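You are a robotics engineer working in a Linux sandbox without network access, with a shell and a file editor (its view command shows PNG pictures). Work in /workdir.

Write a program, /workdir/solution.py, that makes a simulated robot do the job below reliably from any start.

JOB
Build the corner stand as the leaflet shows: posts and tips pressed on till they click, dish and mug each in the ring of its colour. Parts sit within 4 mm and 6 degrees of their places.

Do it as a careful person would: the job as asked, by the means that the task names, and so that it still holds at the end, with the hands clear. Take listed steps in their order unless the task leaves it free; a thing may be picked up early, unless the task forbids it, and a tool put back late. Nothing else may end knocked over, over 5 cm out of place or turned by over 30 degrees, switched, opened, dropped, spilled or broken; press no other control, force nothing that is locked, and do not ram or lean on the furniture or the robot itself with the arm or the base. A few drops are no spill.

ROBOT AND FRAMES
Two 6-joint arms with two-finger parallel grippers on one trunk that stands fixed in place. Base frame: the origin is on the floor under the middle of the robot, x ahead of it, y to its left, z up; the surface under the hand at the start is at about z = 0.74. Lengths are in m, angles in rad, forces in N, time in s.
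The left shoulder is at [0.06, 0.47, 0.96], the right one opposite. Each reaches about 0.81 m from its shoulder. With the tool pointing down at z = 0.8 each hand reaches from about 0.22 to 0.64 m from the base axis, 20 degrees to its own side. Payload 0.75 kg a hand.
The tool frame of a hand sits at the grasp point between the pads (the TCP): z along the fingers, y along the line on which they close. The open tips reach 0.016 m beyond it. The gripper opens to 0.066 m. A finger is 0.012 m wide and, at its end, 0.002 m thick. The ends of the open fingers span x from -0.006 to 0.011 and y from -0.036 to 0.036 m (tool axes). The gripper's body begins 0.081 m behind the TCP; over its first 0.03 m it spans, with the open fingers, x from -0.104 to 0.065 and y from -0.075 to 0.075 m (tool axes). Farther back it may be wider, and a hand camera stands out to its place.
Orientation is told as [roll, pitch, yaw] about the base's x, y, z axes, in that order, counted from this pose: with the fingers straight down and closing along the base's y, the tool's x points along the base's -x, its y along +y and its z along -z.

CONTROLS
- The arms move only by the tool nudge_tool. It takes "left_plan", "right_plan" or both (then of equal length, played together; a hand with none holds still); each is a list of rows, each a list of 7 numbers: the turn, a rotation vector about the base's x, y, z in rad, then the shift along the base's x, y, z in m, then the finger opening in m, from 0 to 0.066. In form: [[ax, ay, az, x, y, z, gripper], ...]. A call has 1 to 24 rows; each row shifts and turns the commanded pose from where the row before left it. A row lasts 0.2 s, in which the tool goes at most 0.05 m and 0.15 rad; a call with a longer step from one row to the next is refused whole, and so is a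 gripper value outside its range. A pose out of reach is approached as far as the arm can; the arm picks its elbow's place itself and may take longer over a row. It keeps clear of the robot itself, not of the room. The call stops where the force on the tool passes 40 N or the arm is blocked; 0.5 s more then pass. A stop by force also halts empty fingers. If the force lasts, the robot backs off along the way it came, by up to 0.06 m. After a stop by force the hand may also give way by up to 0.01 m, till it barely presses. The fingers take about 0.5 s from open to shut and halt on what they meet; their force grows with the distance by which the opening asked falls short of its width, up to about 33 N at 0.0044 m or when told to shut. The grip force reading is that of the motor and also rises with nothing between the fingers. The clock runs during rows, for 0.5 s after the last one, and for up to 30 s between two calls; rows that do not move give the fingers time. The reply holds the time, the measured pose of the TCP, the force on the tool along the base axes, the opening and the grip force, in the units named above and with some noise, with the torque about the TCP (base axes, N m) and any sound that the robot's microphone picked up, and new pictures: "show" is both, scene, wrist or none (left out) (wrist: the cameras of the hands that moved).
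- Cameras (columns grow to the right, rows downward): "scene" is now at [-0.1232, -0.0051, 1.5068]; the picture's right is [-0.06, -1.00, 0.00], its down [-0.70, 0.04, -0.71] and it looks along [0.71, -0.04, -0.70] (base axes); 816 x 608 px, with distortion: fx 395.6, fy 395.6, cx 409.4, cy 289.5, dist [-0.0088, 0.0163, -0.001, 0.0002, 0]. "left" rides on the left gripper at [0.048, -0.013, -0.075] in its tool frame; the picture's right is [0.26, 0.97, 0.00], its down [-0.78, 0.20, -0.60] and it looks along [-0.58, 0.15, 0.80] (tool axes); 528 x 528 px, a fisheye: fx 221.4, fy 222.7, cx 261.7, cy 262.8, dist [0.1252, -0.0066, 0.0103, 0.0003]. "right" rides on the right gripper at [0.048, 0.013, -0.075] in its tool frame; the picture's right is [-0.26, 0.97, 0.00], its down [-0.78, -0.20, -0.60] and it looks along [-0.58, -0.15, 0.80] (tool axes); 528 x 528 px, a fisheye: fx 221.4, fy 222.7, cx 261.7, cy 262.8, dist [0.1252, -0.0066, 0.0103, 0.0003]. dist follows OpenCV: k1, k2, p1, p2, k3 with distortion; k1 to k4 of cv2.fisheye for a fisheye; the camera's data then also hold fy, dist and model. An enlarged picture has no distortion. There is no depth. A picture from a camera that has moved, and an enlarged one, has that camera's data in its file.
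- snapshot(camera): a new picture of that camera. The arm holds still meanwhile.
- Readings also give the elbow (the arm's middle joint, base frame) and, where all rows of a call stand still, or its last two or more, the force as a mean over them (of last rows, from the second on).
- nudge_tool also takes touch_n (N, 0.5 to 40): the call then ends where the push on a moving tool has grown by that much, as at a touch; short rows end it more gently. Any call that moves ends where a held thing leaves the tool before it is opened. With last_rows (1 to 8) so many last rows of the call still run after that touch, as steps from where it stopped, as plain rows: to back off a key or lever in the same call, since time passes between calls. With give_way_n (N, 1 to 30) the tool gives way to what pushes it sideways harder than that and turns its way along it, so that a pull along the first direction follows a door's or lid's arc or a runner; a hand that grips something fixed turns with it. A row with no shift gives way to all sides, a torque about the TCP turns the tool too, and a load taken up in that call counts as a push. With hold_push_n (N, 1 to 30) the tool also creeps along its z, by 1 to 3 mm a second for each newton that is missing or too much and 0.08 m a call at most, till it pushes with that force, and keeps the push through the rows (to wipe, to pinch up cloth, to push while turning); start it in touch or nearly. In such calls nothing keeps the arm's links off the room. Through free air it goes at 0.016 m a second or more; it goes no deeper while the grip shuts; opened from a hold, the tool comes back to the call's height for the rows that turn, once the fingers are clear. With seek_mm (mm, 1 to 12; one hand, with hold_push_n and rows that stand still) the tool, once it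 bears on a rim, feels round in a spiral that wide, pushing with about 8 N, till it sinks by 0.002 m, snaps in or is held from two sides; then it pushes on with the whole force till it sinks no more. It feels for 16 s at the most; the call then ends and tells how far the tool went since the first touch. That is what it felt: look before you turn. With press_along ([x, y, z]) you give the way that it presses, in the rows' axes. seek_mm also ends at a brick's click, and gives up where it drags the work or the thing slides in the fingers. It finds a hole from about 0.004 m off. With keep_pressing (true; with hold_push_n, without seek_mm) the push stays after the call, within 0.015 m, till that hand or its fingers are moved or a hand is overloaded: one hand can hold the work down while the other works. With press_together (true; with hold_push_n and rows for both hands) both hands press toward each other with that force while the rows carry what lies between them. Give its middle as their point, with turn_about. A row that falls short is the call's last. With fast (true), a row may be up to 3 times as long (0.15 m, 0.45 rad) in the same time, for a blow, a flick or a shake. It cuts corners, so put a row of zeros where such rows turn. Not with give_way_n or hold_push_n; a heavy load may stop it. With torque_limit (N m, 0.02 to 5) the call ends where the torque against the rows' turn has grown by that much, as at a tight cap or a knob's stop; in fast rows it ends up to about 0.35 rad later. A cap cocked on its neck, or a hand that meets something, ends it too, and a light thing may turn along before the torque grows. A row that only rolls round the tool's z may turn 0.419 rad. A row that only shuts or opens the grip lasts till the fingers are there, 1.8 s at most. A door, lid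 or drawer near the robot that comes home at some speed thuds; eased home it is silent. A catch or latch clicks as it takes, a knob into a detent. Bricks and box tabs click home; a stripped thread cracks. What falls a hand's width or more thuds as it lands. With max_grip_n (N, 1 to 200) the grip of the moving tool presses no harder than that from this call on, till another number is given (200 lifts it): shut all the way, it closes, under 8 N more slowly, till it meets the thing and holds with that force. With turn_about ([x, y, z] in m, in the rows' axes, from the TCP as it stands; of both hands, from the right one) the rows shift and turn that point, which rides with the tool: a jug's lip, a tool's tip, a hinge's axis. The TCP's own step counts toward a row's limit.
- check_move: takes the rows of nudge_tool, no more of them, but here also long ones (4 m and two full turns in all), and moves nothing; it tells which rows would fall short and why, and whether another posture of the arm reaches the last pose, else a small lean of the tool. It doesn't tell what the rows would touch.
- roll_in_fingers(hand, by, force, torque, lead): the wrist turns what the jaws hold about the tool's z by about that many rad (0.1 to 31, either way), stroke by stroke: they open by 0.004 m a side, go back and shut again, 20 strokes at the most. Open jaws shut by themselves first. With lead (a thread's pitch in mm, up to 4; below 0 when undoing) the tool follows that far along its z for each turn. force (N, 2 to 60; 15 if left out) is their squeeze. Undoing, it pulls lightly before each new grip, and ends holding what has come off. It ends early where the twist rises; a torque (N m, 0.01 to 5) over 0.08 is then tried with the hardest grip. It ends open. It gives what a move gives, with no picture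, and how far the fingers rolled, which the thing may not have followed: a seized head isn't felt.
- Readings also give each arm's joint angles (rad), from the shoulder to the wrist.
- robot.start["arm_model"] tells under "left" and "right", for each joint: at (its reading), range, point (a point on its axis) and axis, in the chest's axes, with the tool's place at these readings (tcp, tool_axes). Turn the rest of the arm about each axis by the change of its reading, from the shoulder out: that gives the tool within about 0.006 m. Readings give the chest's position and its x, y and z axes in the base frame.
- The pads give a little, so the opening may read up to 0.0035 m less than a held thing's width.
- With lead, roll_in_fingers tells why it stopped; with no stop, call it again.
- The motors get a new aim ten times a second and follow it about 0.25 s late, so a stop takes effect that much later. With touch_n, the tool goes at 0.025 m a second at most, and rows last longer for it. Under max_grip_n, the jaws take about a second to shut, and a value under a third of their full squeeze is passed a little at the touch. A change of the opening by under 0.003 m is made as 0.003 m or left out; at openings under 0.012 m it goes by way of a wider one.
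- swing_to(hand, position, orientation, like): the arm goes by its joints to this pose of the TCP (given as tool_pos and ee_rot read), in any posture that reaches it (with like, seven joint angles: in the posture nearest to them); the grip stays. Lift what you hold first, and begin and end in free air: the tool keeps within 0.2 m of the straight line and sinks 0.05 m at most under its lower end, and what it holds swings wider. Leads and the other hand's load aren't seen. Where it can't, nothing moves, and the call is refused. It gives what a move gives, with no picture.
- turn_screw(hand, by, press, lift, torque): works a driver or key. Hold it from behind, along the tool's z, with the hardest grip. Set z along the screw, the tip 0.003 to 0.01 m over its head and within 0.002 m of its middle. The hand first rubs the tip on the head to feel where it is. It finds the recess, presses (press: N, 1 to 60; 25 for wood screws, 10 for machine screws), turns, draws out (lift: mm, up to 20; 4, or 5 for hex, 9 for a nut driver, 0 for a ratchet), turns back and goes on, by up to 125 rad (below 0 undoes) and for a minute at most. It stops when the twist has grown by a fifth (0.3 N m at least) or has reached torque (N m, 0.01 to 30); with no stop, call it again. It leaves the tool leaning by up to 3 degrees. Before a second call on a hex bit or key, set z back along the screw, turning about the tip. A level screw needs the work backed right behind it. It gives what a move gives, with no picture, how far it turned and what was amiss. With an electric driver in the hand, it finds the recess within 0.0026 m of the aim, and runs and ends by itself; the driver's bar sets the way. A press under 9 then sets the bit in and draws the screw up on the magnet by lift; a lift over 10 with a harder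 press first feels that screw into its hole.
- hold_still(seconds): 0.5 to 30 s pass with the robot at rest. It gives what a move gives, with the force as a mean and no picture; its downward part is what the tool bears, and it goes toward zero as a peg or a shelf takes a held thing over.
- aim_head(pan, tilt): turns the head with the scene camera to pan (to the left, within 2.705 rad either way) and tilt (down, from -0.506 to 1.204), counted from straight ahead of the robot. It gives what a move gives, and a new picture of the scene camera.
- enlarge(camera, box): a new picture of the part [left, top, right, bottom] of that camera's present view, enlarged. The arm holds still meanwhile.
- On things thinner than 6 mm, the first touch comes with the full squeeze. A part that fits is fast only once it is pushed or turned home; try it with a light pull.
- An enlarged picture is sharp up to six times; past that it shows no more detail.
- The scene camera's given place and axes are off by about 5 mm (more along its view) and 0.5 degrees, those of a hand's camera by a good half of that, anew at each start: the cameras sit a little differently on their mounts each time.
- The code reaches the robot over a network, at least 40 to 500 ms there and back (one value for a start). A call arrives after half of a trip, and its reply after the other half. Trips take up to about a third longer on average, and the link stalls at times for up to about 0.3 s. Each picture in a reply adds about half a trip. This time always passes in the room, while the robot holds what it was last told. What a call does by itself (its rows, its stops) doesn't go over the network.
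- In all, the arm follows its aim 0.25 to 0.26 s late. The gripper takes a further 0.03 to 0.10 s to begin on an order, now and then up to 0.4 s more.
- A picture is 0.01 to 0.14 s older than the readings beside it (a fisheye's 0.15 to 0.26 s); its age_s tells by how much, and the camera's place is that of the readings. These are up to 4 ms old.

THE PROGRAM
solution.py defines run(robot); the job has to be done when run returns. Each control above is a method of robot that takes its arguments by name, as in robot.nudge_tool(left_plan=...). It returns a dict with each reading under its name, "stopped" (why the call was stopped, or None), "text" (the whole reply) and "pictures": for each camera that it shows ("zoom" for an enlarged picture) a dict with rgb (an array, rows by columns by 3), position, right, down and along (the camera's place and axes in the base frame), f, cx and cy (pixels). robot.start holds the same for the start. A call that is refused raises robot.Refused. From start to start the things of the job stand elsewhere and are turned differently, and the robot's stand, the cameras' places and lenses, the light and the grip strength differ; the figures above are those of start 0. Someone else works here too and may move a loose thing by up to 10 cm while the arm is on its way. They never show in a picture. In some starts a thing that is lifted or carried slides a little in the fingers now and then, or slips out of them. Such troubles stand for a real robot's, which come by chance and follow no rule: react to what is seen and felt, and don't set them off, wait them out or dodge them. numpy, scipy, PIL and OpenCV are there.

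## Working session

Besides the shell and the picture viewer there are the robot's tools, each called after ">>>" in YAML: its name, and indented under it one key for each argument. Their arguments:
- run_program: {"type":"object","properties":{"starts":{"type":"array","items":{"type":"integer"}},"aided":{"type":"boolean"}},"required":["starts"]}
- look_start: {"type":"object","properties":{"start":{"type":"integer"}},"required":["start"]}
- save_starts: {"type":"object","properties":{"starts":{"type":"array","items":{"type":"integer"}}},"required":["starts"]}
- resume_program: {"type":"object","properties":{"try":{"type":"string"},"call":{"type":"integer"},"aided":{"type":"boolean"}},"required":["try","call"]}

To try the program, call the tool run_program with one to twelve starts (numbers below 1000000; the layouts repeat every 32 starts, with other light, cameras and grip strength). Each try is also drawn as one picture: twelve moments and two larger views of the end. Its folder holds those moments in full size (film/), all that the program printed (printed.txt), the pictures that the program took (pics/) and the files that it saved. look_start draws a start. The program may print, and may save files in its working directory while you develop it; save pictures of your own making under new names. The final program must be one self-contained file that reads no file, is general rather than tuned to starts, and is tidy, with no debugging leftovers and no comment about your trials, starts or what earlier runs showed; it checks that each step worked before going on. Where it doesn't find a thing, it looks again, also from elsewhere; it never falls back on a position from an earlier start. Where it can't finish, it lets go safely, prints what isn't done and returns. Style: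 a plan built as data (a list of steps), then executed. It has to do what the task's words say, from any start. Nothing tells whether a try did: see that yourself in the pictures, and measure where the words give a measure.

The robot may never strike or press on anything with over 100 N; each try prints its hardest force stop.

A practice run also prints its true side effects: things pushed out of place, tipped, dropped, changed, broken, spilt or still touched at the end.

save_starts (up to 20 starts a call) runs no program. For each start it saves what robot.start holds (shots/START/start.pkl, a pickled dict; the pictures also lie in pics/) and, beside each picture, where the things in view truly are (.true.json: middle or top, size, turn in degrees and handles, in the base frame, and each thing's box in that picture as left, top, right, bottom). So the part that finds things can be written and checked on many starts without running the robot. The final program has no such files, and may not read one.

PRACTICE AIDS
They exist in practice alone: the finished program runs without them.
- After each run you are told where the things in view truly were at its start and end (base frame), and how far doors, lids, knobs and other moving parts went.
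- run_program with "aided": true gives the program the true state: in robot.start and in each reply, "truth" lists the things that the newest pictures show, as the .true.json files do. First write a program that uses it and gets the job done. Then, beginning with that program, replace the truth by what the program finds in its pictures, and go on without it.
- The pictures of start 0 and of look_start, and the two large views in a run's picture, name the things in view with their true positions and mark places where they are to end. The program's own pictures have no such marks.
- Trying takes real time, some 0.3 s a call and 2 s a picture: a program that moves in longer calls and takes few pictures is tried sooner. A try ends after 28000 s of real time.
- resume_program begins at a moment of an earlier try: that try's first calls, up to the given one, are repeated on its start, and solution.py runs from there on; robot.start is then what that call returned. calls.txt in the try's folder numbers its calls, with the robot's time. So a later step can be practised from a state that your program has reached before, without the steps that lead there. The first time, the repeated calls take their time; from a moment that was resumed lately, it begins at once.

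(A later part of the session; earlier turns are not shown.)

```bash
cd /workdir && cat src/d_vision.py
```

```text
# ----------------------------------------------------------------------------
# Pictures, and fitting the models' edges to them
# ----------------------------------------------------------------------------

def camera_pose(picture):
    u, _, v = np.linalg.svd(np.array([picture["right"], picture["down"], picture["along"]], float).T)
    return pose(picture["position"], u @ v)


def features(rgb):
    """Brightness, orange against blue and green, on the scale of LOOKS."""
    red, green, blue = np.moveaxis(rgb, -1, 0)
    total = red + green + blue + 30
    return np.stack([0.12 * np.log(total / 3), (red - blue) / total, (green - (red + blue) / 2) / total], -1)


def sample(image, pixels):
    flat = np.asarray(pixels, np.float32).reshape(-1, 2)
    grid = np.resize(flat, (len(flat) // 1024 + 1, 1024, 2))
    values = cv2.remap(image, grid, None, cv2.INTER_LINEAR, borderMode=cv2.BORDER_REPLICATE)
    return values.reshape(-1, image.shape[2])[:len(flat)].reshape(*np.shape(pixels)[:-1], -1)


class Rig:
    """What a camera rides on."""

    def __init__(self, frame):
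        self.pose = frame


class View:
    """A picture taken by a camera that sits at `mount` on `rig`."""

    def __init__(self, picture, rig, mount=np.eye(4)):
        self.rig, self.mount = rig, mount
        self.focal = np.array([picture["f"], picture.get("fy", picture["f"])], float)
        self.middle = np.array([picture["cx"], picture["cy"]], float)
        self.model, self.dist = picture.get("model"), picture.get("dist")
        self.rgb = picture["rgb"].astype(np.float32)
        self.size = np.array(self.rgb.shape[1::-1])
        self.gradients = {}

    @property
    def pose(self):
        return self.rig.pose @ self.mount

    @property
    def eye(self):
        return self.pose[:3, 3]

    def project(self, points):
        p = apply(inv(self.pose), points)
        if self.model == "fisheye":
            angle = np.arctan2(np.hypot(p[..., :1], p[..., 1:2]), p[..., 2:])
            xy = unit(p[..., :2]) * angle * np.polyval([*self.dist[::-1], 1], angle ** 2)
        else:
            xy = p[..., :2] / np.maximum(p[..., 2:], 1e-4)
            if self.model:
                k1, k2, p1, p2, k3 = self.dist
                r2 = np.minimum((xy ** 2).sum(-1, keepdims=True), 4.0)
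                xy = xy * (np.polyval([k3, k2, k1, 1], r2) + 2 * xy @ [[p2], [p1]]) + r2 * [p2, p1]
        return xy * self.focal + self.middle

    def rays(self, pixels):
        xy = (pixels - self.middle) / self.focal
        if self.model == "fisheye":
            angles = np.linspace(0, 1.7, 600)
            angle = np.interp(norm(xy, axis=1), angles * np.polyval([*self.dist[::-1], 1], angles ** 2), angles)
            local = np.c_[unit(xy) * np.sin(angle)[:, None], np.cos(angle)]
        else:
            if self.model:
                xy = cv2.undistortPoints(xy[:, None], np.eye(3), np.array(self.dist, float))[:, 0]
            local = unit(np.c_[xy, np.ones(len(xy))])
        return local @ self.pose[:3, :3].T

    def shows(self, pixels, border=4):
        inside = ((pixels > border) & (pixels < self.size - 1 - border)).all(-1)
        if self.model == "fisheye":
            inside &= norm(pixels - self.middle, axis=-1) < 275
        return inside

    def scale_at(self, point):
        """About how many pixels a metre takes at that point."""
        return self.focal[0] / norm(point - self.eye)

    def detail(self, point):
        """The same, but nothing where the point is not in the picture."""
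        return self.scale_at(point) * self.shows(self.project(point), 15)

    def gradient(self, blur):
        """The steps of the features along the rows and along the columns, as high as they are at an edge."""
        if blur not in self.gradients:
            down, right = np.gradient(cv2.GaussianBlur(features(self.rgb), (0, 0), blur), axis=(0, 1))
            self.gradients[blur] = np.dstack([right, down]) * float(2.5 * np.hypot(blur, 1))
        return self.gradients[blur]


class Edges:
    """The points of a thing's edges at which a view should show a change of colour."""

    def __init__(self, view, thing, things, spacing=5.0):
        self.view, self.thing = view, thing
        eye, scale = view.eye, view.scale_at(thing.centre)
        pieces = [piece for solid in thing.solids
                  for piece in solid.edges(apply(inv(thing.pose), eye), max(spacing / scale, 0.0006))]
        local, along = (np.vstack(part) for part in zip(*pieces))
        points, along = apply(thing.pose, local), along @ thing.pose[:3, :3].T
        shown = view.shows(view.project(points)) & ((points - eye) @ view.pose[:3, Z] > 0.005)
        local, points, along = local[shown], points[shown], along[shown]
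        across = unit(np.cross(points - eye, along))
        beside = points + np.multiply.outer([-2.5 / scale - 0.0003, -0.0003, 0.0003, 2.5 / scale + 0.0003], across)
        depth, material, owner = (a.reshape(4, -1) for a in cast(things, eye, unit(beside - eye).reshape(-1, 3)))
        change = LOOK[material[2]] - LOOK[material[1]]
        front = np.argmin(depth[1:3], axis=0) + 1, np.arange(len(points))
        keep = ((owner[front] == things.index(thing)) & (abs(depth[front] - norm(points - eye, axis=1)) < 0.008)
                & (material[0] == material[1]) & (material[2] == material[3]) & (norm(change, axis=1) > 0.05)
                & ~np.isin(material, (MATERIAL["robot"], MATERIAL["room"])).any(0))
        self.local, self.change, self.wooden = local[keep], change[keep], WOODEN[material[:, keep]].all(0)
        self.pixels = self.targets = view.project(points[keep])
        self.normals = unit(view.project(points[keep] + 1e-4 * along[keep]) - self.pixels)[:, ::-1] * [1, -1]
        side = view.project(points[keep] + 1e-4 * across[keep]) - self.pixels
        self.normals *= np.sign((side * self.normals).sum(1, keepdims=True))
        self.found = np.zeros(len(self.local), bool)

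    def __len__(self):
        return len(self.local)

    def strength(self, steps, some=slice(None)):
        """The share of the expected change that is in these steps; between two kinds of wood any change counts."""
        change = self.change[some]
        expected = (steps * (change / (change ** 2).sum(1, keepdims=True))).sum(-1)
        return np.where(self.wooden[some], np.hypot(2 * steps[..., 0], steps[..., 1]) / 0.13, expected)

    def search(self, reach):
        """Looks up to `reach` pixels across each edge for the change of colour."""
        offsets = np.arange(-reach - 4, reach + 4.1, 0.5)[:, None]
        line, along = self.pixels + offsets[..., None] * self.normals, self.normals[:, ::-1] * [1, -1]
        strip = np.mean([sample(self.view.rgb, line + k * along) for k in (-1.5, 0, 1.5)], axis=0)
        step = self.strength(8 * gaussian_filter1d(features(strip), 2.0, axis=0, order=1))
        peak = (step >= np.roll(step, 1, 0)) & (step > np.roll(step, -1, 0)) & (abs(offsets) <= reach)
        merit = np.where(peak, np.minimum(step, 1.2) * np.exp(-(offsets / (1.3 * reach)) ** 2), 0)
        best, points = merit.argmax(0), np.arange(len(self))
        self.found = (merit[best, points] > 0) & (step[best, points] > 0.17)
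        # The features tell which edge it is, but lean toward its dark side: the plain colours tell where it lies.
        slope = norm(gaussian_filter1d(strip, 1.5, axis=0, order=1), axis=-1)
        best = np.where(abs(offsets - offsets[best, 0]) <= 1.5, slope, 0).argmax(0).clip(1, len(offsets) - 2)
        before, top, after = (slope[best + k, points] for k in (-1, 0, 1))
        offset = offsets[best, 0] + 0.25 * np.clip((before - after) / np.minimum(before - 2 * top + after, -1e-9), -1, 1)
        self.targets = self.pixels + np.where(self.found, offset, 0)[:, None] * self.normals

    def errors(self):
        return ((self.targets - self.view.project(apply(self.thing.pose, self.local))) * self.normals).sum(1)

    def contrast(self, gradient, pixels, some=slice(None)):
        """For each set of places of the points: how well the edges show there, 1 at best."""
        steps, (x, y) = sample(gradient, pixels), self.normals[some].T[..., None]
        across = self.strength(x * steps[..., :3] + y * steps[..., 3:], some)
        along = self.strength(y * steps[..., :3] - x * steps[..., 3:], some)
        return np.clip(2.5 * (across - abs(along)), -0.3, 1).mean(-1)

    def motion(self, body):
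        """How the points move in the picture with a twist of a body."""
        sign = self.thing.moves_with(body) - (body is self.view.rig)
        if not sign:
            return np.zeros((len(self), 2, 6))
        points = apply(self.thing.pose, self.local)
        here = self.view.project(points)
        shift = np.stack([self.view.project(points + 1e-5 * axis) - here for axis in np.eye(3)], -1) / 1e-5
        return sign * np.concatenate([shift, np.cross((points - body.pose[:3, 3])[:, None], shift)], -1)

    def slopes(self, free):
        """How the errors fall with a twist of each free body."""
        return np.hstack([np.einsum("ij,ijk->ik", self.normals, self.motion(body)) for body in free])


def all_edges(views, things, subjects):
    return [edges for view in views for thing in subjects if len(edges := Edges(view, thing, things))]


def likeness(views, things, subjects):
    """How well the subjects' edges show in the pictures (1 at best), and how many points of them are in sight."""
    edges = all_edges(views, things, subjects)
    count = sum(map(len, edges))
    return sum(len(e) * e.contrast(e.view.gradient(1), e.pixels) for e in edges) / (count + 3), count


def move_body(body, twist, things):
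    """Twists a body, and with it what it holds."""
    before = body.pose
    body.pose = twisted(before, twist)
    for thing in things:
        if thing is not body and thing.moves_with(body):
            thing.pose = body.pose @ inv(before) @ thing.pose


def hunt(views, things, subjects, body, covariance, effort=1.0):
    """Tries many likely twists of a body, and applies the one that lays the edges best on the pictures."""
    edges = all_edges(views, things, subjects)
    if not edges:
        return
    some = slice(None, None, sum(map(len, edges)) // 200 + 1)
    root = np.linalg.cholesky(covariance)
    motions = [e.motion(body)[some] @ root for e in edges]
    shares = np.array([len(m) for m in motions]) / sum(map(len, motions))
    random, best = np.random.default_rng(0), np.zeros((1, 6))
    for width, count in zip((1.3, 0.45, 0.2, 0.1), (effort * np.array([4000, 2000, 1000, 1000])).astype(int)):
        tries = np.vstack([best, np.resize(best, (count, 6)) + width * random.standard_normal((count, 6))])
        score = -0.004 * (tries ** 2).sum(1)
        for e, motion, share in zip(edges, motions, shares):
            blur = 2 ** int(np.log2(np.clip(width * np.median(norm(motion, axis=(1, 2))) / 2.5, 1, 8)))
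            pixels = e.pixels[some] + np.einsum("ijk,nk->nij", motion, tries)
            score += share * e.contrast(e.view.gradient(blur), pixels, some)
        best = tries[np.argsort(-score)[:25]]
    move_body(body, root @ best[0], things)


def fit(views, things, subjects, priors, reaches=(8, 5, 3), starts=None):
    """Moves the bodies in `priors` (body: covariance) till the subjects' edges lie on the pictures.

    `starts` has the poses from which some priors count. Returns the covariance of each body.
    """
    free = list(priors)
    firmness = block_diag(*[inv(priors[body]) for body in free])
    moved = np.concatenate([twist_between((starts or {}).get(body, body.pose), body.pose) for body in free])
    for reach in reaches:
        edges = all_edges(views, things, subjects)
        for e in edges:
            e.search(reach)
        slopes = [e.slopes(free) for e in edges]
        for width in (0.6 * reach, 0.35 * reach, 0.25 * reach):
            normal, pull = firmness.copy(), -firmness @ moved
            for e, slope in zip(edges, slopes):
                noise = np.hypot(1.0, 0.00025 * e.view.scale_at(e.thing.centre))
                errors = e.errors()
                weight = e.found / (1 + (errors / width) ** 2) ** 2 / noise ** 2
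                normal += slope.T @ (weight[:, None] * slope)
                pull += slope.T @ (weight * errors)
            step = np.linalg.solve(normal, pull)
            moved = moved + step
            for body, twist in zip(free, step.reshape(-1, 6)):
                move_body(body, twist, things)
    covariance = inv(normal)
    return {body: covariance[6 * k:6 * k + 6, 6 * k:6 * k + 6] for k, body in enumerate(free)}


def scan(view, things, floors, kind, attitudes, within):
    """Scores and poses at which one more thing, resting on one of the floors, would fit the picture."""
    grid = np.mgrid[0:view.size[1]:3, 0:view.size[0]:3][::-1]
    pixels = grid.reshape(2, -1).T
    rays = view.rays(pixels)
    depth, material, _ = cast(floors, view.eye, rays)
    spots = view.eye + rays * np.minimum(depth, 9)[:, None]
    explained = np.isfinite(cast([thing for thing in things if thing not in floors], view.eye, rays)[0])
    explained = cv2.dilate(explained.reshape(grid.shape[1:]).astype(np.float32), np.ones((3, 3)))
    gradient = view.gradient(1.5 if kind in ROUND else 2.5)
    gradient = gradient * (1 - cv2.resize(explained, tuple(view.size.tolist())))[..., None]
    usable = np.flatnonzero(view.shows(pixels) & within(spots))
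    patches = np.c_[pixels // (0.25 * view.focal), material][usable]
    guesses = []
    for patch in np.unique(patches, axis=0):
        places = spots[usable[(patches == patch).all(1)]]
        middle, floor = places.mean(0), "table or tray" if kind == "base" else list(LOOKS)[int(patch[2])]
        backdrop = Thing("floor", pose(middle), [box((-2, 2), (-2, 2), (-0.02, 0), floor)])
        for attitude in attitudes:
            thing = Thing(kind, pose(middle) @ attitude)
            edges = Edges(view, thing, [thing, backdrop], 3.0)
            if len(edges) < 10:
                continue
            points, shifts = apply(thing.pose, edges.local), places - middle
            for count, keep in ((14, len(shifts) // 30 + 10), (60, 25)):
                some = slice(None, None, max(1, len(points) // count))
                scores = edges.contrast(gradient, view.project(points[some] + shifts[:, None]), some)
                order = np.argsort(-scores)[:keep]
                shifts, scores = shifts[order], scores[order]
            guesses += zip(scores, pose(shifts) @ thing.pose)
    return guesses


def colouring(view, things, thing):
    """The share of a thing's coloured surface at which a view shows about that colour."""
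    pixels = view.project(thing.centre) + thing.size * view.scale_at(thing.centre) * DISC
    pixels = pixels[view.shows(pixels)]
    _, material, owner = cast(things, view.eye, view.rays(pixels))
    hues = LOOK[material, 1:]
    coloured = (owner == things.index(thing)) & (norm(hues, axis=1) > 0.2)
    shown = (features(sample(view.rgb, pixels))[:, 1:] * hues).sum(1) > 0.35 * (hues ** 2).sum(1)
    return ((shown & coloured).sum() + 1) / (coloured.sum() + 1)
```

```bash
cd /workdir && cat src/f_scene.py src/g_routes.py
```

```text
# ----------------------------------------------------------------------------
# What is where
# ----------------------------------------------------------------------------

WORK_LOW, WORK_HIGH = np.array([0.17, -0.5]), np.array([0.87, 0.62])
CAMERA_DOUBT = spread(0.005, 0.01)
LOOK_ALIKES = [("tray",), ("leaflet",), ("base", "soap shelf", "mug shelf"), ("post",), ("mug",), ("dish",), ("tip",)]
SEEN = 0.35  # the least likeness of a thing that is taken to be there


def in_work_area(points):
    return ((points[:, :2] > WORK_LOW) & (points[:, :2] < WORK_HIGH)).all(1)


def attitudes_of(kind):
    """Lists of the ways in which a thing may rest, the usual ones first."""
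    if kind == "tray":
        return [upright(kind, 60)[:30]]
    if kind == "leaflet":
        return [about(Z, np.linspace(-0.4, 0.4, 11))]
    if kind not in ROUND:
        return [upright(kind, 40)]
    if kind == "tip":
        return [[pose(), *lying(kind, 12)]]
    return [[pose()]] + ([lying(kind, 32)] if kind in LYING_RADIUS else [])


def sliding(thing, shift):
    """The covariance of a thing that may have slid on what it rests on."""
    return spread(shift, 1e-4, 1e-4, shift / thing.size)


def overlaps(thing, others):
    """Whether a thing would stand where one of the others is."""
    spots = thing.centre[:2] + thing.size * DISC
    spots = spots[heights([thing], spots)[1] >= 0]
    return (heights(others, spots)[1] >= 0).mean() > 0.08


class Scene:
    """The things on the table, as the cameras have seen them."""

    def __init__(self, robot, arms):
        self.robot, self.arms = robot, arms
        self.things = [Thing("table", pose(TABLE_TOP * UP))]
        self.head = Rig(camera_pose(robot.start["pictures"]["scene"]))

    @property
    def bodies(self):
        """The things and the arms."""
        return self.things + [body for arm in self.arms for body in (arm.hand, arm.limbs)]

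    def of_kind(self, *kinds):
        return [thing for thing in self.things if thing.kind in kinds]

    def missing(self, kind):
        return STOCK[kind] - len(self.of_kind(kind))

    def aim_head(self):
        x, y, z = np.r_[(WORK_LOW + WORK_HIGH) / 2, TABLE_TOP] - self.head.pose[:3, 3]
        reply = self.robot.aim_head(pan=float(np.arctan2(y, x)), tilt=float(np.arctan2(-z, np.hypot(x, y))))
        self.head.pose = camera_pose(reply["pictures"]["scene"])

    def view(self, arm=None, points=None):
        """A new picture by an arm's camera or else the head's, enlarged round some points if they are given."""
        camera, *carrier = (arm.name, arm.hand, arm.camera.pose) if arm else ("scene", self.head)
        if points is None:
            return View(self.robot.snapshot(camera=camera)["pictures"][camera], *carrier)
        whole = View(self.robot.start["pictures"][camera], *carrier)
        pixels = whole.project(points)
        size = whole.size * np.clip((np.ptp(pixels, axis=0) / whole.size).max() * 1.1, 1 / 6, 0.9)
        corner = np.clip((pixels.min(0) + pixels.max(0) - size) / 2, 0, whole.size - size)
        reply = self.robot.enlarge(camera=camera, box=[int(side) for side in (*corner, *(corner + size))])
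        return View(reply["pictures"]["zoom"], *carrier)

    def calibrate_camera(self, arm):
        """Finds how the camera sits on the hand, from where it shows the open fingertips."""
        pictures = [self.robot.start["pictures"][arm.name], self.robot.snapshot(camera=arm.name)["pictures"][arm.name]]
        views = [View(picture, arm.camera) for picture in pictures]
        fingers = Thing("fingers", pose(), fingertips(OPEN, "finger"))
        things = [fingers, Thing("backdrop", pose(), [box((-5, 5), (-5, 5), (0.3, 0.4), "paper")])]
        start, doubt = arm.camera.pose, spread(0.003, 0.004)
        hunt(views, things, [fingers], arm.camera, doubt)
        fit(views, things, [fingers], {arm.camera: doubt / 4}, (4, 3, 3), {arm.camera: start})
        LOG("camera", arm.name, twist_between(start, arm.camera.pose), likeness(views, things, [fingers]))

    def landmarks(self):
        return [thing for thing in self.of_kind(*STOCK) if thing.kind != "leaflet" and not thing.in_hand]

    def refine(self, views, head_doubt):
        """Lays all known things on the head's pictures, and so finds how the head truly stands."""
        landmarks = self.landmarks()
        fit(views, self.bodies, landmarks,
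            {self.head: head_doubt, **{thing: sliding(thing, 0.01) for thing in landmarks if not thing.holder}})

    def survey(self):
        """Checks from the head that every thing is where it was, and looks for those that are not."""
        strips = np.linspace(WORK_LOW[1], WORK_HIGH[1], 8)
        views = [self.view()] + [
            self.view(points=level(list(itertools.product((WORK_LOW[0], WORK_HIGH[0]), sides)), TABLE_TOP))
            for sides in zip(strips[0::2], strips[3::2])]
        if self.landmarks():
            self.follow_stand(views)
            self.refine(views, CAMERA_DOUBT / 25)
            for thing in self.landmarks():
                quality, share = self.sighting(views, thing)
                LOG("recheck", thing, quality, share)
                if quality < SEEN / 2 and share > 0.4:
                    self.forget(thing)
        self.search(views)

    def follow_stand(self, views):
        """Finds the stand again, with all that is on it, if it has been moved."""
        for base in self.of_kind("base"):
            parts = [thing for thing in self.things if thing.moves_with(base)]
            before, best = base.pose, likeness(views, self.bodies, parts)[0]
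            if best < SEEN:
                for shift in (0.05, 0.015):
                    hunt(views[:1], self.bodies, parts, base, spread(shift, 1e-4, 1e-4, 4 * shift))
                if likeness(views, self.bodies, parts)[0] < best:
                    move_body(base, twist_between(base.pose, before), self.things)

    def sighting(self, views, thing):
        """The likeness of a thing to these views, and the share of its outline that nothing hides."""
        bodies = self.bodies + [thing] * (thing not in self.things)
        quality, count = likeness(views, bodies, [thing])
        if thing.kind in ROUND:
            quality *= colouring(max(views, key=lambda view: view.detail(thing.centre)), bodies, thing)
        return quality, count / (likeness(views, self.of_kind("table") + [thing], [thing])[1] + 1)

    def forget(self, thing):
        self.things.remove(thing)
        for other in self.things:
            if other.holder is thing:
                other.holder = None

    def search(self, views):
        """Looks in these views for the things whose places are not known."""
        for kinds in LOOK_ALIKES:
            for attitudes in attitudes_of(kinds[0]):
                if any(map(self.missing, kinds)):
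                    self.find(kinds, attitudes, views)
                    if views[0].rig is self.head and kinds[0] in ("tray", "base"):
                        self.refine(views, CAMERA_DOUBT)

    def guesses(self, kind, attitudes, views, count):
        """The poses at which a quick scan of the views finds the outline of a kind of thing best."""
        floors = self.of_kind("table") if kind == "tray" else self.of_kind("table", "tray")
        scanned = views[1:] if kind in ROUND and len(views) > 1 else views[:1]
        guesses = [guess for view in scanned for guess in scan(view, self.bodies, floors, kind, attitudes, in_work_area)]
        chosen, places = [], 0
        for score, frame in sorted(guesses, key=lambda guess: -guess[0]):
            thing = Thing(kind, frame)
            near = [other for other in chosen if norm(other.centre - thing.centre) < 0.35 * thing.size + 0.005]
            if places == count or score < SEEN / 2:
                break
            if (len(near) < 4 and all(norm(twist_between(other.pose, frame)[3:]) > 0.7 for other in near)
                    and (kind == "leaflet" or in_work_area(apply(frame, thing.solids[0].corners())).all())):
                chosen.append(thing)
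                places += not near
        return [thing.pose for thing in chosen]

    def find(self, kinds, attitudes, views):
        """Adds the best matches in these views for the missing things of some kinds that have the same outline."""
        candidates, close_ups = [], []
        for frame in self.guesses(kinds[0], attitudes, views, 2 * sum(map(self.missing, kinds)) + 4):
            for thing in (Thing(kind, frame) for kind in kinds if self.missing(kind)):
                shown = views
                if thing.kind == "tip" and views[0].rig is self.head and self.arms:
                    if not any(view.shows(view.project(thing.centre), 60) for view in close_ups):
                        close_ups.append(self.view(points=thing.centre[None]))
                    shown = [view for view in close_ups if view.shows(view.project(thing.centre), 60)][:1]
                hunt(shown, self.bodies + [thing], [thing], thing, sliding(thing, 0.002 + 0.06 * thing.size), 0.25)
                fit(shown, self.bodies + [thing], [thing], {thing: sliding(thing, 0.004)}, (5, 3))
                quality, share = self.sighting(shown, thing)
                candidates.append((quality * min(1, 2 * share), thing))
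        for quality, thing in sorted(candidates, key=lambda candidate: -candidate[0]):
            others = self.of_kind("tray") if thing.kind == "tray" else self.of_kind(*PARTS, "leaflet")
            LOG("found", thing.kind, quality, thing, overlaps(thing, others))
            if quality > SEEN and self.missing(thing.kind) and not overlaps(thing, others):
                self.things.append(thing)

    def look(self, arm, part=None, support=None, closely=False):
        """Finds from an arm's camera where its hand truly is, and where the things near it are.

        The part is the one that the hand is about to take, holds or has let go. If it is going onto a support,
        the head's camera looks at the two from a second side.
        """
        arm.rest()
        views = [self.view(arm)]
        if closely:
            views.append(self.view(arm, part.centre + 0.02 * CUBE + part.size * CUBE / 2))
        if support:
            views.append(self.view(None, np.vstack([thing.centre + thing.size * CUBE / 2 for thing in (part, support)])))
        landmarks = [thing for thing in self.landmarks() if norm(thing.centre - views[0].eye) < 0.35 + thing.size]
        starts = {body: body.pose for body in (self.head, *self.bodies)}
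        priors = {arm.hand: arm.doubt(), **{thing: sliding(thing, 0.0015) for thing in landmarks if not thing.holder}}
        hunt(views[:1], self.bodies, landmarks, arm.hand, 2 * arm.doubt())
        if support:
            priors[self.head] = CAMERA_DOUBT / 10
            if support.holder:
                priors[support] = spread(0.0005, 0.004)
        subjects = landmarks + [part] * (part not in (None, *landmarks))
        if part:
            priors[part] = (arm.looseness(0.003) if part.in_hand else
                            spread(0.002, 0.03) if support else sliding(part, 0.004))
            hunt(views[:2 if closely else 1], self.bodies, [part], part, priors[part])
        doubts = fit(views, self.bodies, subjects, priors, starts={arm.hand: starts[arm.hand]})
        qualities = likeness(views, self.bodies, landmarks)[0], likeness(views, self.bodies, [part])[0] if part else 1
        LOG("look", self, arm, part, views, subjects, starts, qualities)
        if min(qualities) < SEEN:
            for body, frame in starts.items():
                body.pose = frame
            raise Trouble(f"the {arm.name} camera does not show the {part.kind if part else 'things'} where expected")
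        arm.learn(doubts[arm.hand] + spread(0.0004, 0.002))
        return views


# ----------------------------------------------------------------------------
# Grasps, and routes from where a part is to its seat
# ----------------------------------------------------------------------------

WALL = 0.003
# The ways to hold each round part: the width between the fingers, how far off the axis and how high they hold it,
# how far beyond the TCP, and what that costs.
HOLDS = {"post": [(0.018, 0, 0.068, 0.002, 0.0), (0.018, 0, 0.068, 0.011, 0.5)],
         "tip": [(0.02, 0, 0.0145, 0.009, 0.0), (0.02, 0, 0.012, 0.011, 0.5)],
         "dish": [(0.056, 0, 0.016, 0.009, 0.5), (WALL, 0.0265, 0.016, 0.009, 0.0), (WALL, -0.0265, 0.016, 0.009, 0.0)],
         "mug": [(0.048, 0, 0.052, 0.002, 0.0), (0.048, 0, 0.06, 0.011, 0.8)]}
RELAY_COST = 5.0


class Grasp(NamedTuple):
    tool: np.ndarray    # the tool's pose in the part's frame
    width: np.ndarray   # of the part between the fingers
    cost: np.ndarray


class Route(NamedTuple):
    cost: float
    part: Thing
    arm: Arm
    tool: np.ndarray    # the tool's pose as it takes the part
    width: float


def opening_for(width):
    return np.minimum(width + 0.02, OPEN)


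def grasps_of(kind):
    """All the grasps of a part: a round one is held by its sides or its wall, a shelf by its wall."""
    def fingers_at(point, heading, leans, depth, width, costs):
        return pose(point) @ leaning(heading, leans) @ pose((-0.003, 0, -depth)), np.full(len(leans), width), costs

    families = []
    for width, aside, height, depth, cost in HOLDS.get(kind, ()):
        leans = np.arange(-3.1, 3.15, 0.1) if kind in ("post", "tip") else np.arange(-0.3, 1.0 if aside else 1.5, 0.05)
        families.append(fingers_at((0, aside, height), 0, leans, depth, width, cost + np.minimum((leans - 0.35) ** 2, 1.5)))
    if kind not in HOLDS:
        leans, wall = np.arange(-0.3, 0.75, 0.1), quadrant(WALL / 2)
        for start, end, share in ((0, 1, 0.42), (0, 1, 0.54), (-1, 0, 0.58), (-1, 0, 0.46), (4, 5, 0.5), (9, 10, 0.5)):
            along = wall[end] - wall[start]
            families += [fingers_at((*wall[start] + share * along, 0.022), np.arctan2(y, x), leans, 0.009, WALL, (leans - 0.2) ** 2)
                         for x, y in (along, -along)]
    return Grasp(*map(np.concatenate, zip(*families)))


def same_poses(kind, frame):
    """The poses in which a part looks as it does in this one, and in which the fingers can get round it."""
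    return frame @ all_round(1 if kind not in ROUND else 24 if abs(frame[2, 2]) > 0.5 else 2)


def surface_points(solid, spacing):
    points = []
    for a, b, c in solid.corners()[ConvexHull(solid.corners()).simplices]:
        count = int(max(norm(b - a), norm(c - a), norm(c - b)) / spacing * 1.5) + 1
        points += [a + (i * (b - a) + j * (c - a)) / count for i in range(count + 1) for j in range(count + 1 - i)]
    points = np.array(points)
    return np.vstack([solid.corners(), points[np.unique(points // spacing, axis=0, return_index=True)[1]]])


@functools.cache
def hand_points(side):
    """Points on the shut hand, how they move as it opens, and the distance that each is to keep."""
    parts = list(map(surface_points, hand_solids(side, 0), (0.005, 0.005, 0.012, 0.012, 0.02, 0.028, 0.02, 0.014)))
    points = np.vstack(parts)
    parting = np.repeat([-0.5, 0.5, -0.5, 0.5, 0, 0, 0, 0], list(map(len, parts)))
    return points, np.outer(parting, (0, 1, 0)), 0.08 * (FINGER[0][2] - points[:, Z])


class Terrain:
    """The things as seen from straight above: how high they reach, and how much room there is beside them."""

    CELL, LAYER = 0.0025, 0.003
    CORNER = WORK_LOW - 0.1

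    def __init__(self, things):
        self.cells = np.stack(np.meshgrid(*map(np.arange, self.CORNER, WORK_HIGH + 0.1, [self.CELL] * 2), indexing="ij"), -1)
        self.height = heights(things, self.cells.reshape(-1, 2))[0].reshape(self.cells.shape[:2])
        levels = np.arange(TABLE_TOP + 1e-4, self.height.max() + self.LAYER, self.LAYER)
        self.beside = np.array([cv2.distanceTransform((self.height < z).astype(np.uint8), cv2.DIST_L2, 5).clip(0, 255)
                                .astype(np.uint8) for z in levels])

    def room_at(self, points):
        """How far each point could be moved sideways before it met something."""
        row, column = np.moveaxis(np.clip((points[..., :2] - self.CORNER) / self.CELL + 0.5, 0,
                                          np.array(self.height.shape) - 1).astype(int), -1, 0)
        layer = np.clip((points[..., Z] - TABLE_TOP) / self.LAYER + 1, 0, len(self.beside) - 1).astype(int)
        return np.where(points[..., Z] > self.height[row, column], self.beside[layer, row, column] - 0.5, -1) * self.CELL

    def room(self, arm, joints, opening, under=0.001, load=np.zeros((0, 3))):
        """The room round an arm in each posture, with some points that it carries and a gap kept under it all."""
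        points, parting, margins = hand_points(arm.side)
        _, _, elbow, wrist, *_ = arm.linkage.frames(joints + arm.error[:6])
        forearm = np.linspace(elbow[:, :3, 3], wrist[:, :3, 3], 12, axis=1)
        tools = arm.true_pose(joints)
        points = np.hstack([apply(tools, points + np.multiply.outer(opening, parting)), apply(tools, load), forearm])
        margins = np.r_[margins, np.zeros(len(load)), np.full(12, 0.05)]
        return (self.room_at(points - np.outer(margins + under, UP)) - margins).min(1)

    def free_spots(self, trays, radius):
        """Places on and between the trays where the floor is level and clear all round."""
        outline = np.vstack([apply(tray.pose, tray.solids[0].corners())[:, :2] for tray in trays])
        sides = ConvexHull(outline).equations
        disc = cv2.getStructuringElement(cv2.MORPH_ELLIPSE, (2 * int(radius / self.CELL) + 1,) * 2)
        free = ((cv2.dilate(self.height, disc) - cv2.erode(self.height, disc) < 0.001) & (self.height < TABLE_TOP + 0.007)
                & (self.cells @ sides[:, :2].T + sides[:, 2] < -0.02).all(-1))
        spots, depths = np.dstack([self.cells, self.height])[free], cv2.distanceTransform(free.astype(np.uint8), cv2.DIST_L2, 5)[free]
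        chosen = []
        while len(spots):
            chosen.append(spots[depths.argmax()])
            apart = norm(spots - chosen[-1], axis=1) > 0.045
            spots, depths = spots[apart], depths[apart]
        return chosen

    def path(self, arm, goal, opening):
        """Joint angles that lead straight up, across at the least safe height, and straight down to the goal."""
        load = np.zeros((0, 3))
        if arm.held:
            load = apply(inv(arm.pose) @ arm.held.pose, np.vstack([surface_points(s, 0.012) for s in arm.held.solids]))
        for height in max(arm.pose[2, 3], goal[2, 3]) + np.arange(0, 0.4, 0.025):
            up, down = (arm.joints_for(raised(end, np.linspace(0, height - end[2, 3], int((height - end[2, 3]) / 0.025) + 2)),
                                       JOINT_LOW[2]).clip(JOINT_LOW - 0.1, JOINT_HIGH) for end in (arm.pose, goal))
            across = np.linspace(up[-1], down[-1], int(max(abs(down[-1] - up[-1]) / (0.045, 0.06, 0.1, 0.12, 0.12, 0.12))) + 2)
            path = np.vstack([up[1:], across[1:], down[-2::-1]])
            if self.room(arm, across, opening, 0.025, load).min() > 0.025 and abs(np.diff(path, axis=0)).max() < 0.6:
                return path
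        raise Trouble(f"the {arm.name} arm has no free way")


class Planner:
    """Chooses the arm, the grasp and any stops on the table by which a part gets to its seat."""

    def __init__(self, scene, part, seat, leniency=0.0):
        self.scene, self.part, self.seats, self.leniency = scene, part, same_poses(part.kind, seat), leniency
        self.terrain = Terrain([thing for thing in scene.things if thing is not part])
        self.grasps = grasps_of(part.kind)

    def costs(self, arm, frames, grasps, leniency):
        """How awkward it is to hold the part in each frame by each grasp; infinite where it can't be done."""
        tools, openings = (frames[:, None] @ grasps.tool).reshape(-1, 4, 4), np.tile(opening_for(grasps.width), len(frames))
        costs, usable = np.full(len(tools), np.inf), np.flatnonzero(tools[:, 2, Z] < -0.25)
        margin = np.array([0.0, 0.02, 0.05, 0.15, 0.08, 0.15]) * (1 - leniency)
        for height in (0.025, 0.0):
            joints = arm.joints_for(raised(tools[usable], height)).reshape(-1, 6)
            within = ((joints > JOINT_LOW + margin) & (joints < JOINT_HIGH - margin)).all(1)
            usable, joints = usable[within], joints[within]
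        for some in np.array_split(np.arange(len(usable)), len(usable) // 300 + 1) if len(usable) else ():
            room = self.terrain.room(arm, joints[some], openings[usable[some]], 0.001 - 0.002 * leniency)
            _, _, bend, roll, wrist, spin = joints[some].T
            costs[usable[some]] = np.where(
                room < 0.003 - 0.002 * leniency, np.inf,
                (0.006 / room.clip(0.001, 0.02)) ** 2 + (np.maximum(0.95 - bend, 0) / 0.33) ** 2
                + (np.maximum(0.7 - wrist, 0) / 0.35) ** 2 + 0.6 * roll ** 2 + 0.08 * spin ** 2)
        return costs.reshape(len(frames), -1)

    def direct(self):
        """For each arm and grasp: the cost of going straight to the seat."""
        return {arm: self.costs(arm, self.seats, self.grasps, self.leniency).min(0) + self.grasps.cost
                for arm in self.scene.arms}

    def relays(self):
        """Poses in which the part may be put down, the cost of going on from each, and `direct` by way of them."""
        kind, trays = self.part.kind, self.scene.of_kind("tray")
        attitudes = [pose()] if kind in ROUND else list(upright(kind, 12))
        if kind in LYING_RADIUS and self.part.pose[2, 2] < 0.5:
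            attitudes += list(lying(kind, 12))
        spots = self.terrain.free_spots(trays, 0.7 * self.part.size + 0.01) if trays else []
        stops = [same_poses(kind, pose(spot) @ attitude) for spot in spots for attitude in attitudes]
        if not stops:
            return np.zeros((0, 4, 4)), np.zeros(0), self.direct
        sizes = [len(stop) for stop in stops]
        reach = {arm: np.minimum.reduceat(self.costs(arm, np.vstack(stops), self.grasps, self.leniency), np.cumsum(sizes) - sizes)
                 for arm in self.scene.arms}
        onward = self.direct
        for _ in range(3):
            rest = RELAY_COST + np.min([(reach[arm] + onward[arm]).min(1) for arm in reach], axis=0)
            onward = {arm: np.minimum(self.direct[arm], (reach[arm] + rest[:, None]).min(0) + self.grasps.cost) for arm in reach}
        return np.vstack(stops), np.repeat(rest, sizes), onward

    def pick(self, by_relays):
        """The best route for a resting part, as far as its first grasp."""
        frames, routes = same_poses(self.part.kind, self.part.pose), []
        for arm, onward in (self.relays[2] if by_relays else self.direct).items():
            costs = self.costs(arm, frames, self.grasps, self.leniency) + onward
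            frame, grasp = np.unravel_index(costs.argmin(), costs.shape)
            routes.append(Route(costs.min(), self.part, arm, frames[frame] @ self.grasps.tool[grasp], self.grasps.width[grasp]))
        return min(routes, key=lambda route: route.cost)

    def place(self, arm, to_seat=True):
        """Where a held part is to go next: its pose there, and whether that is its seat."""
        grasp = Grasp((inv(self.part.pose) @ arm.pose)[None], np.array([arm.gap]), 0.0)
        costs = self.costs(arm, self.seats, grasp, 1.0)[:, 0]
        if to_seat and costs.min() < RELAY_COST + 3:
            return self.seats[costs.argmin()], True
        stops, rest, _ = self.relays
        others = self.costs(arm, stops, grasp, 1.0)[:, 0] + np.minimum(rest, 100)
        if to_seat and costs.min() < others.min(initial=np.inf):
            return self.seats[costs.argmin()], True
        if not np.isfinite(others).any():
            raise Trouble(f"there is no place for the {self.part.kind}")
        return stops[others.argmin()], False
```

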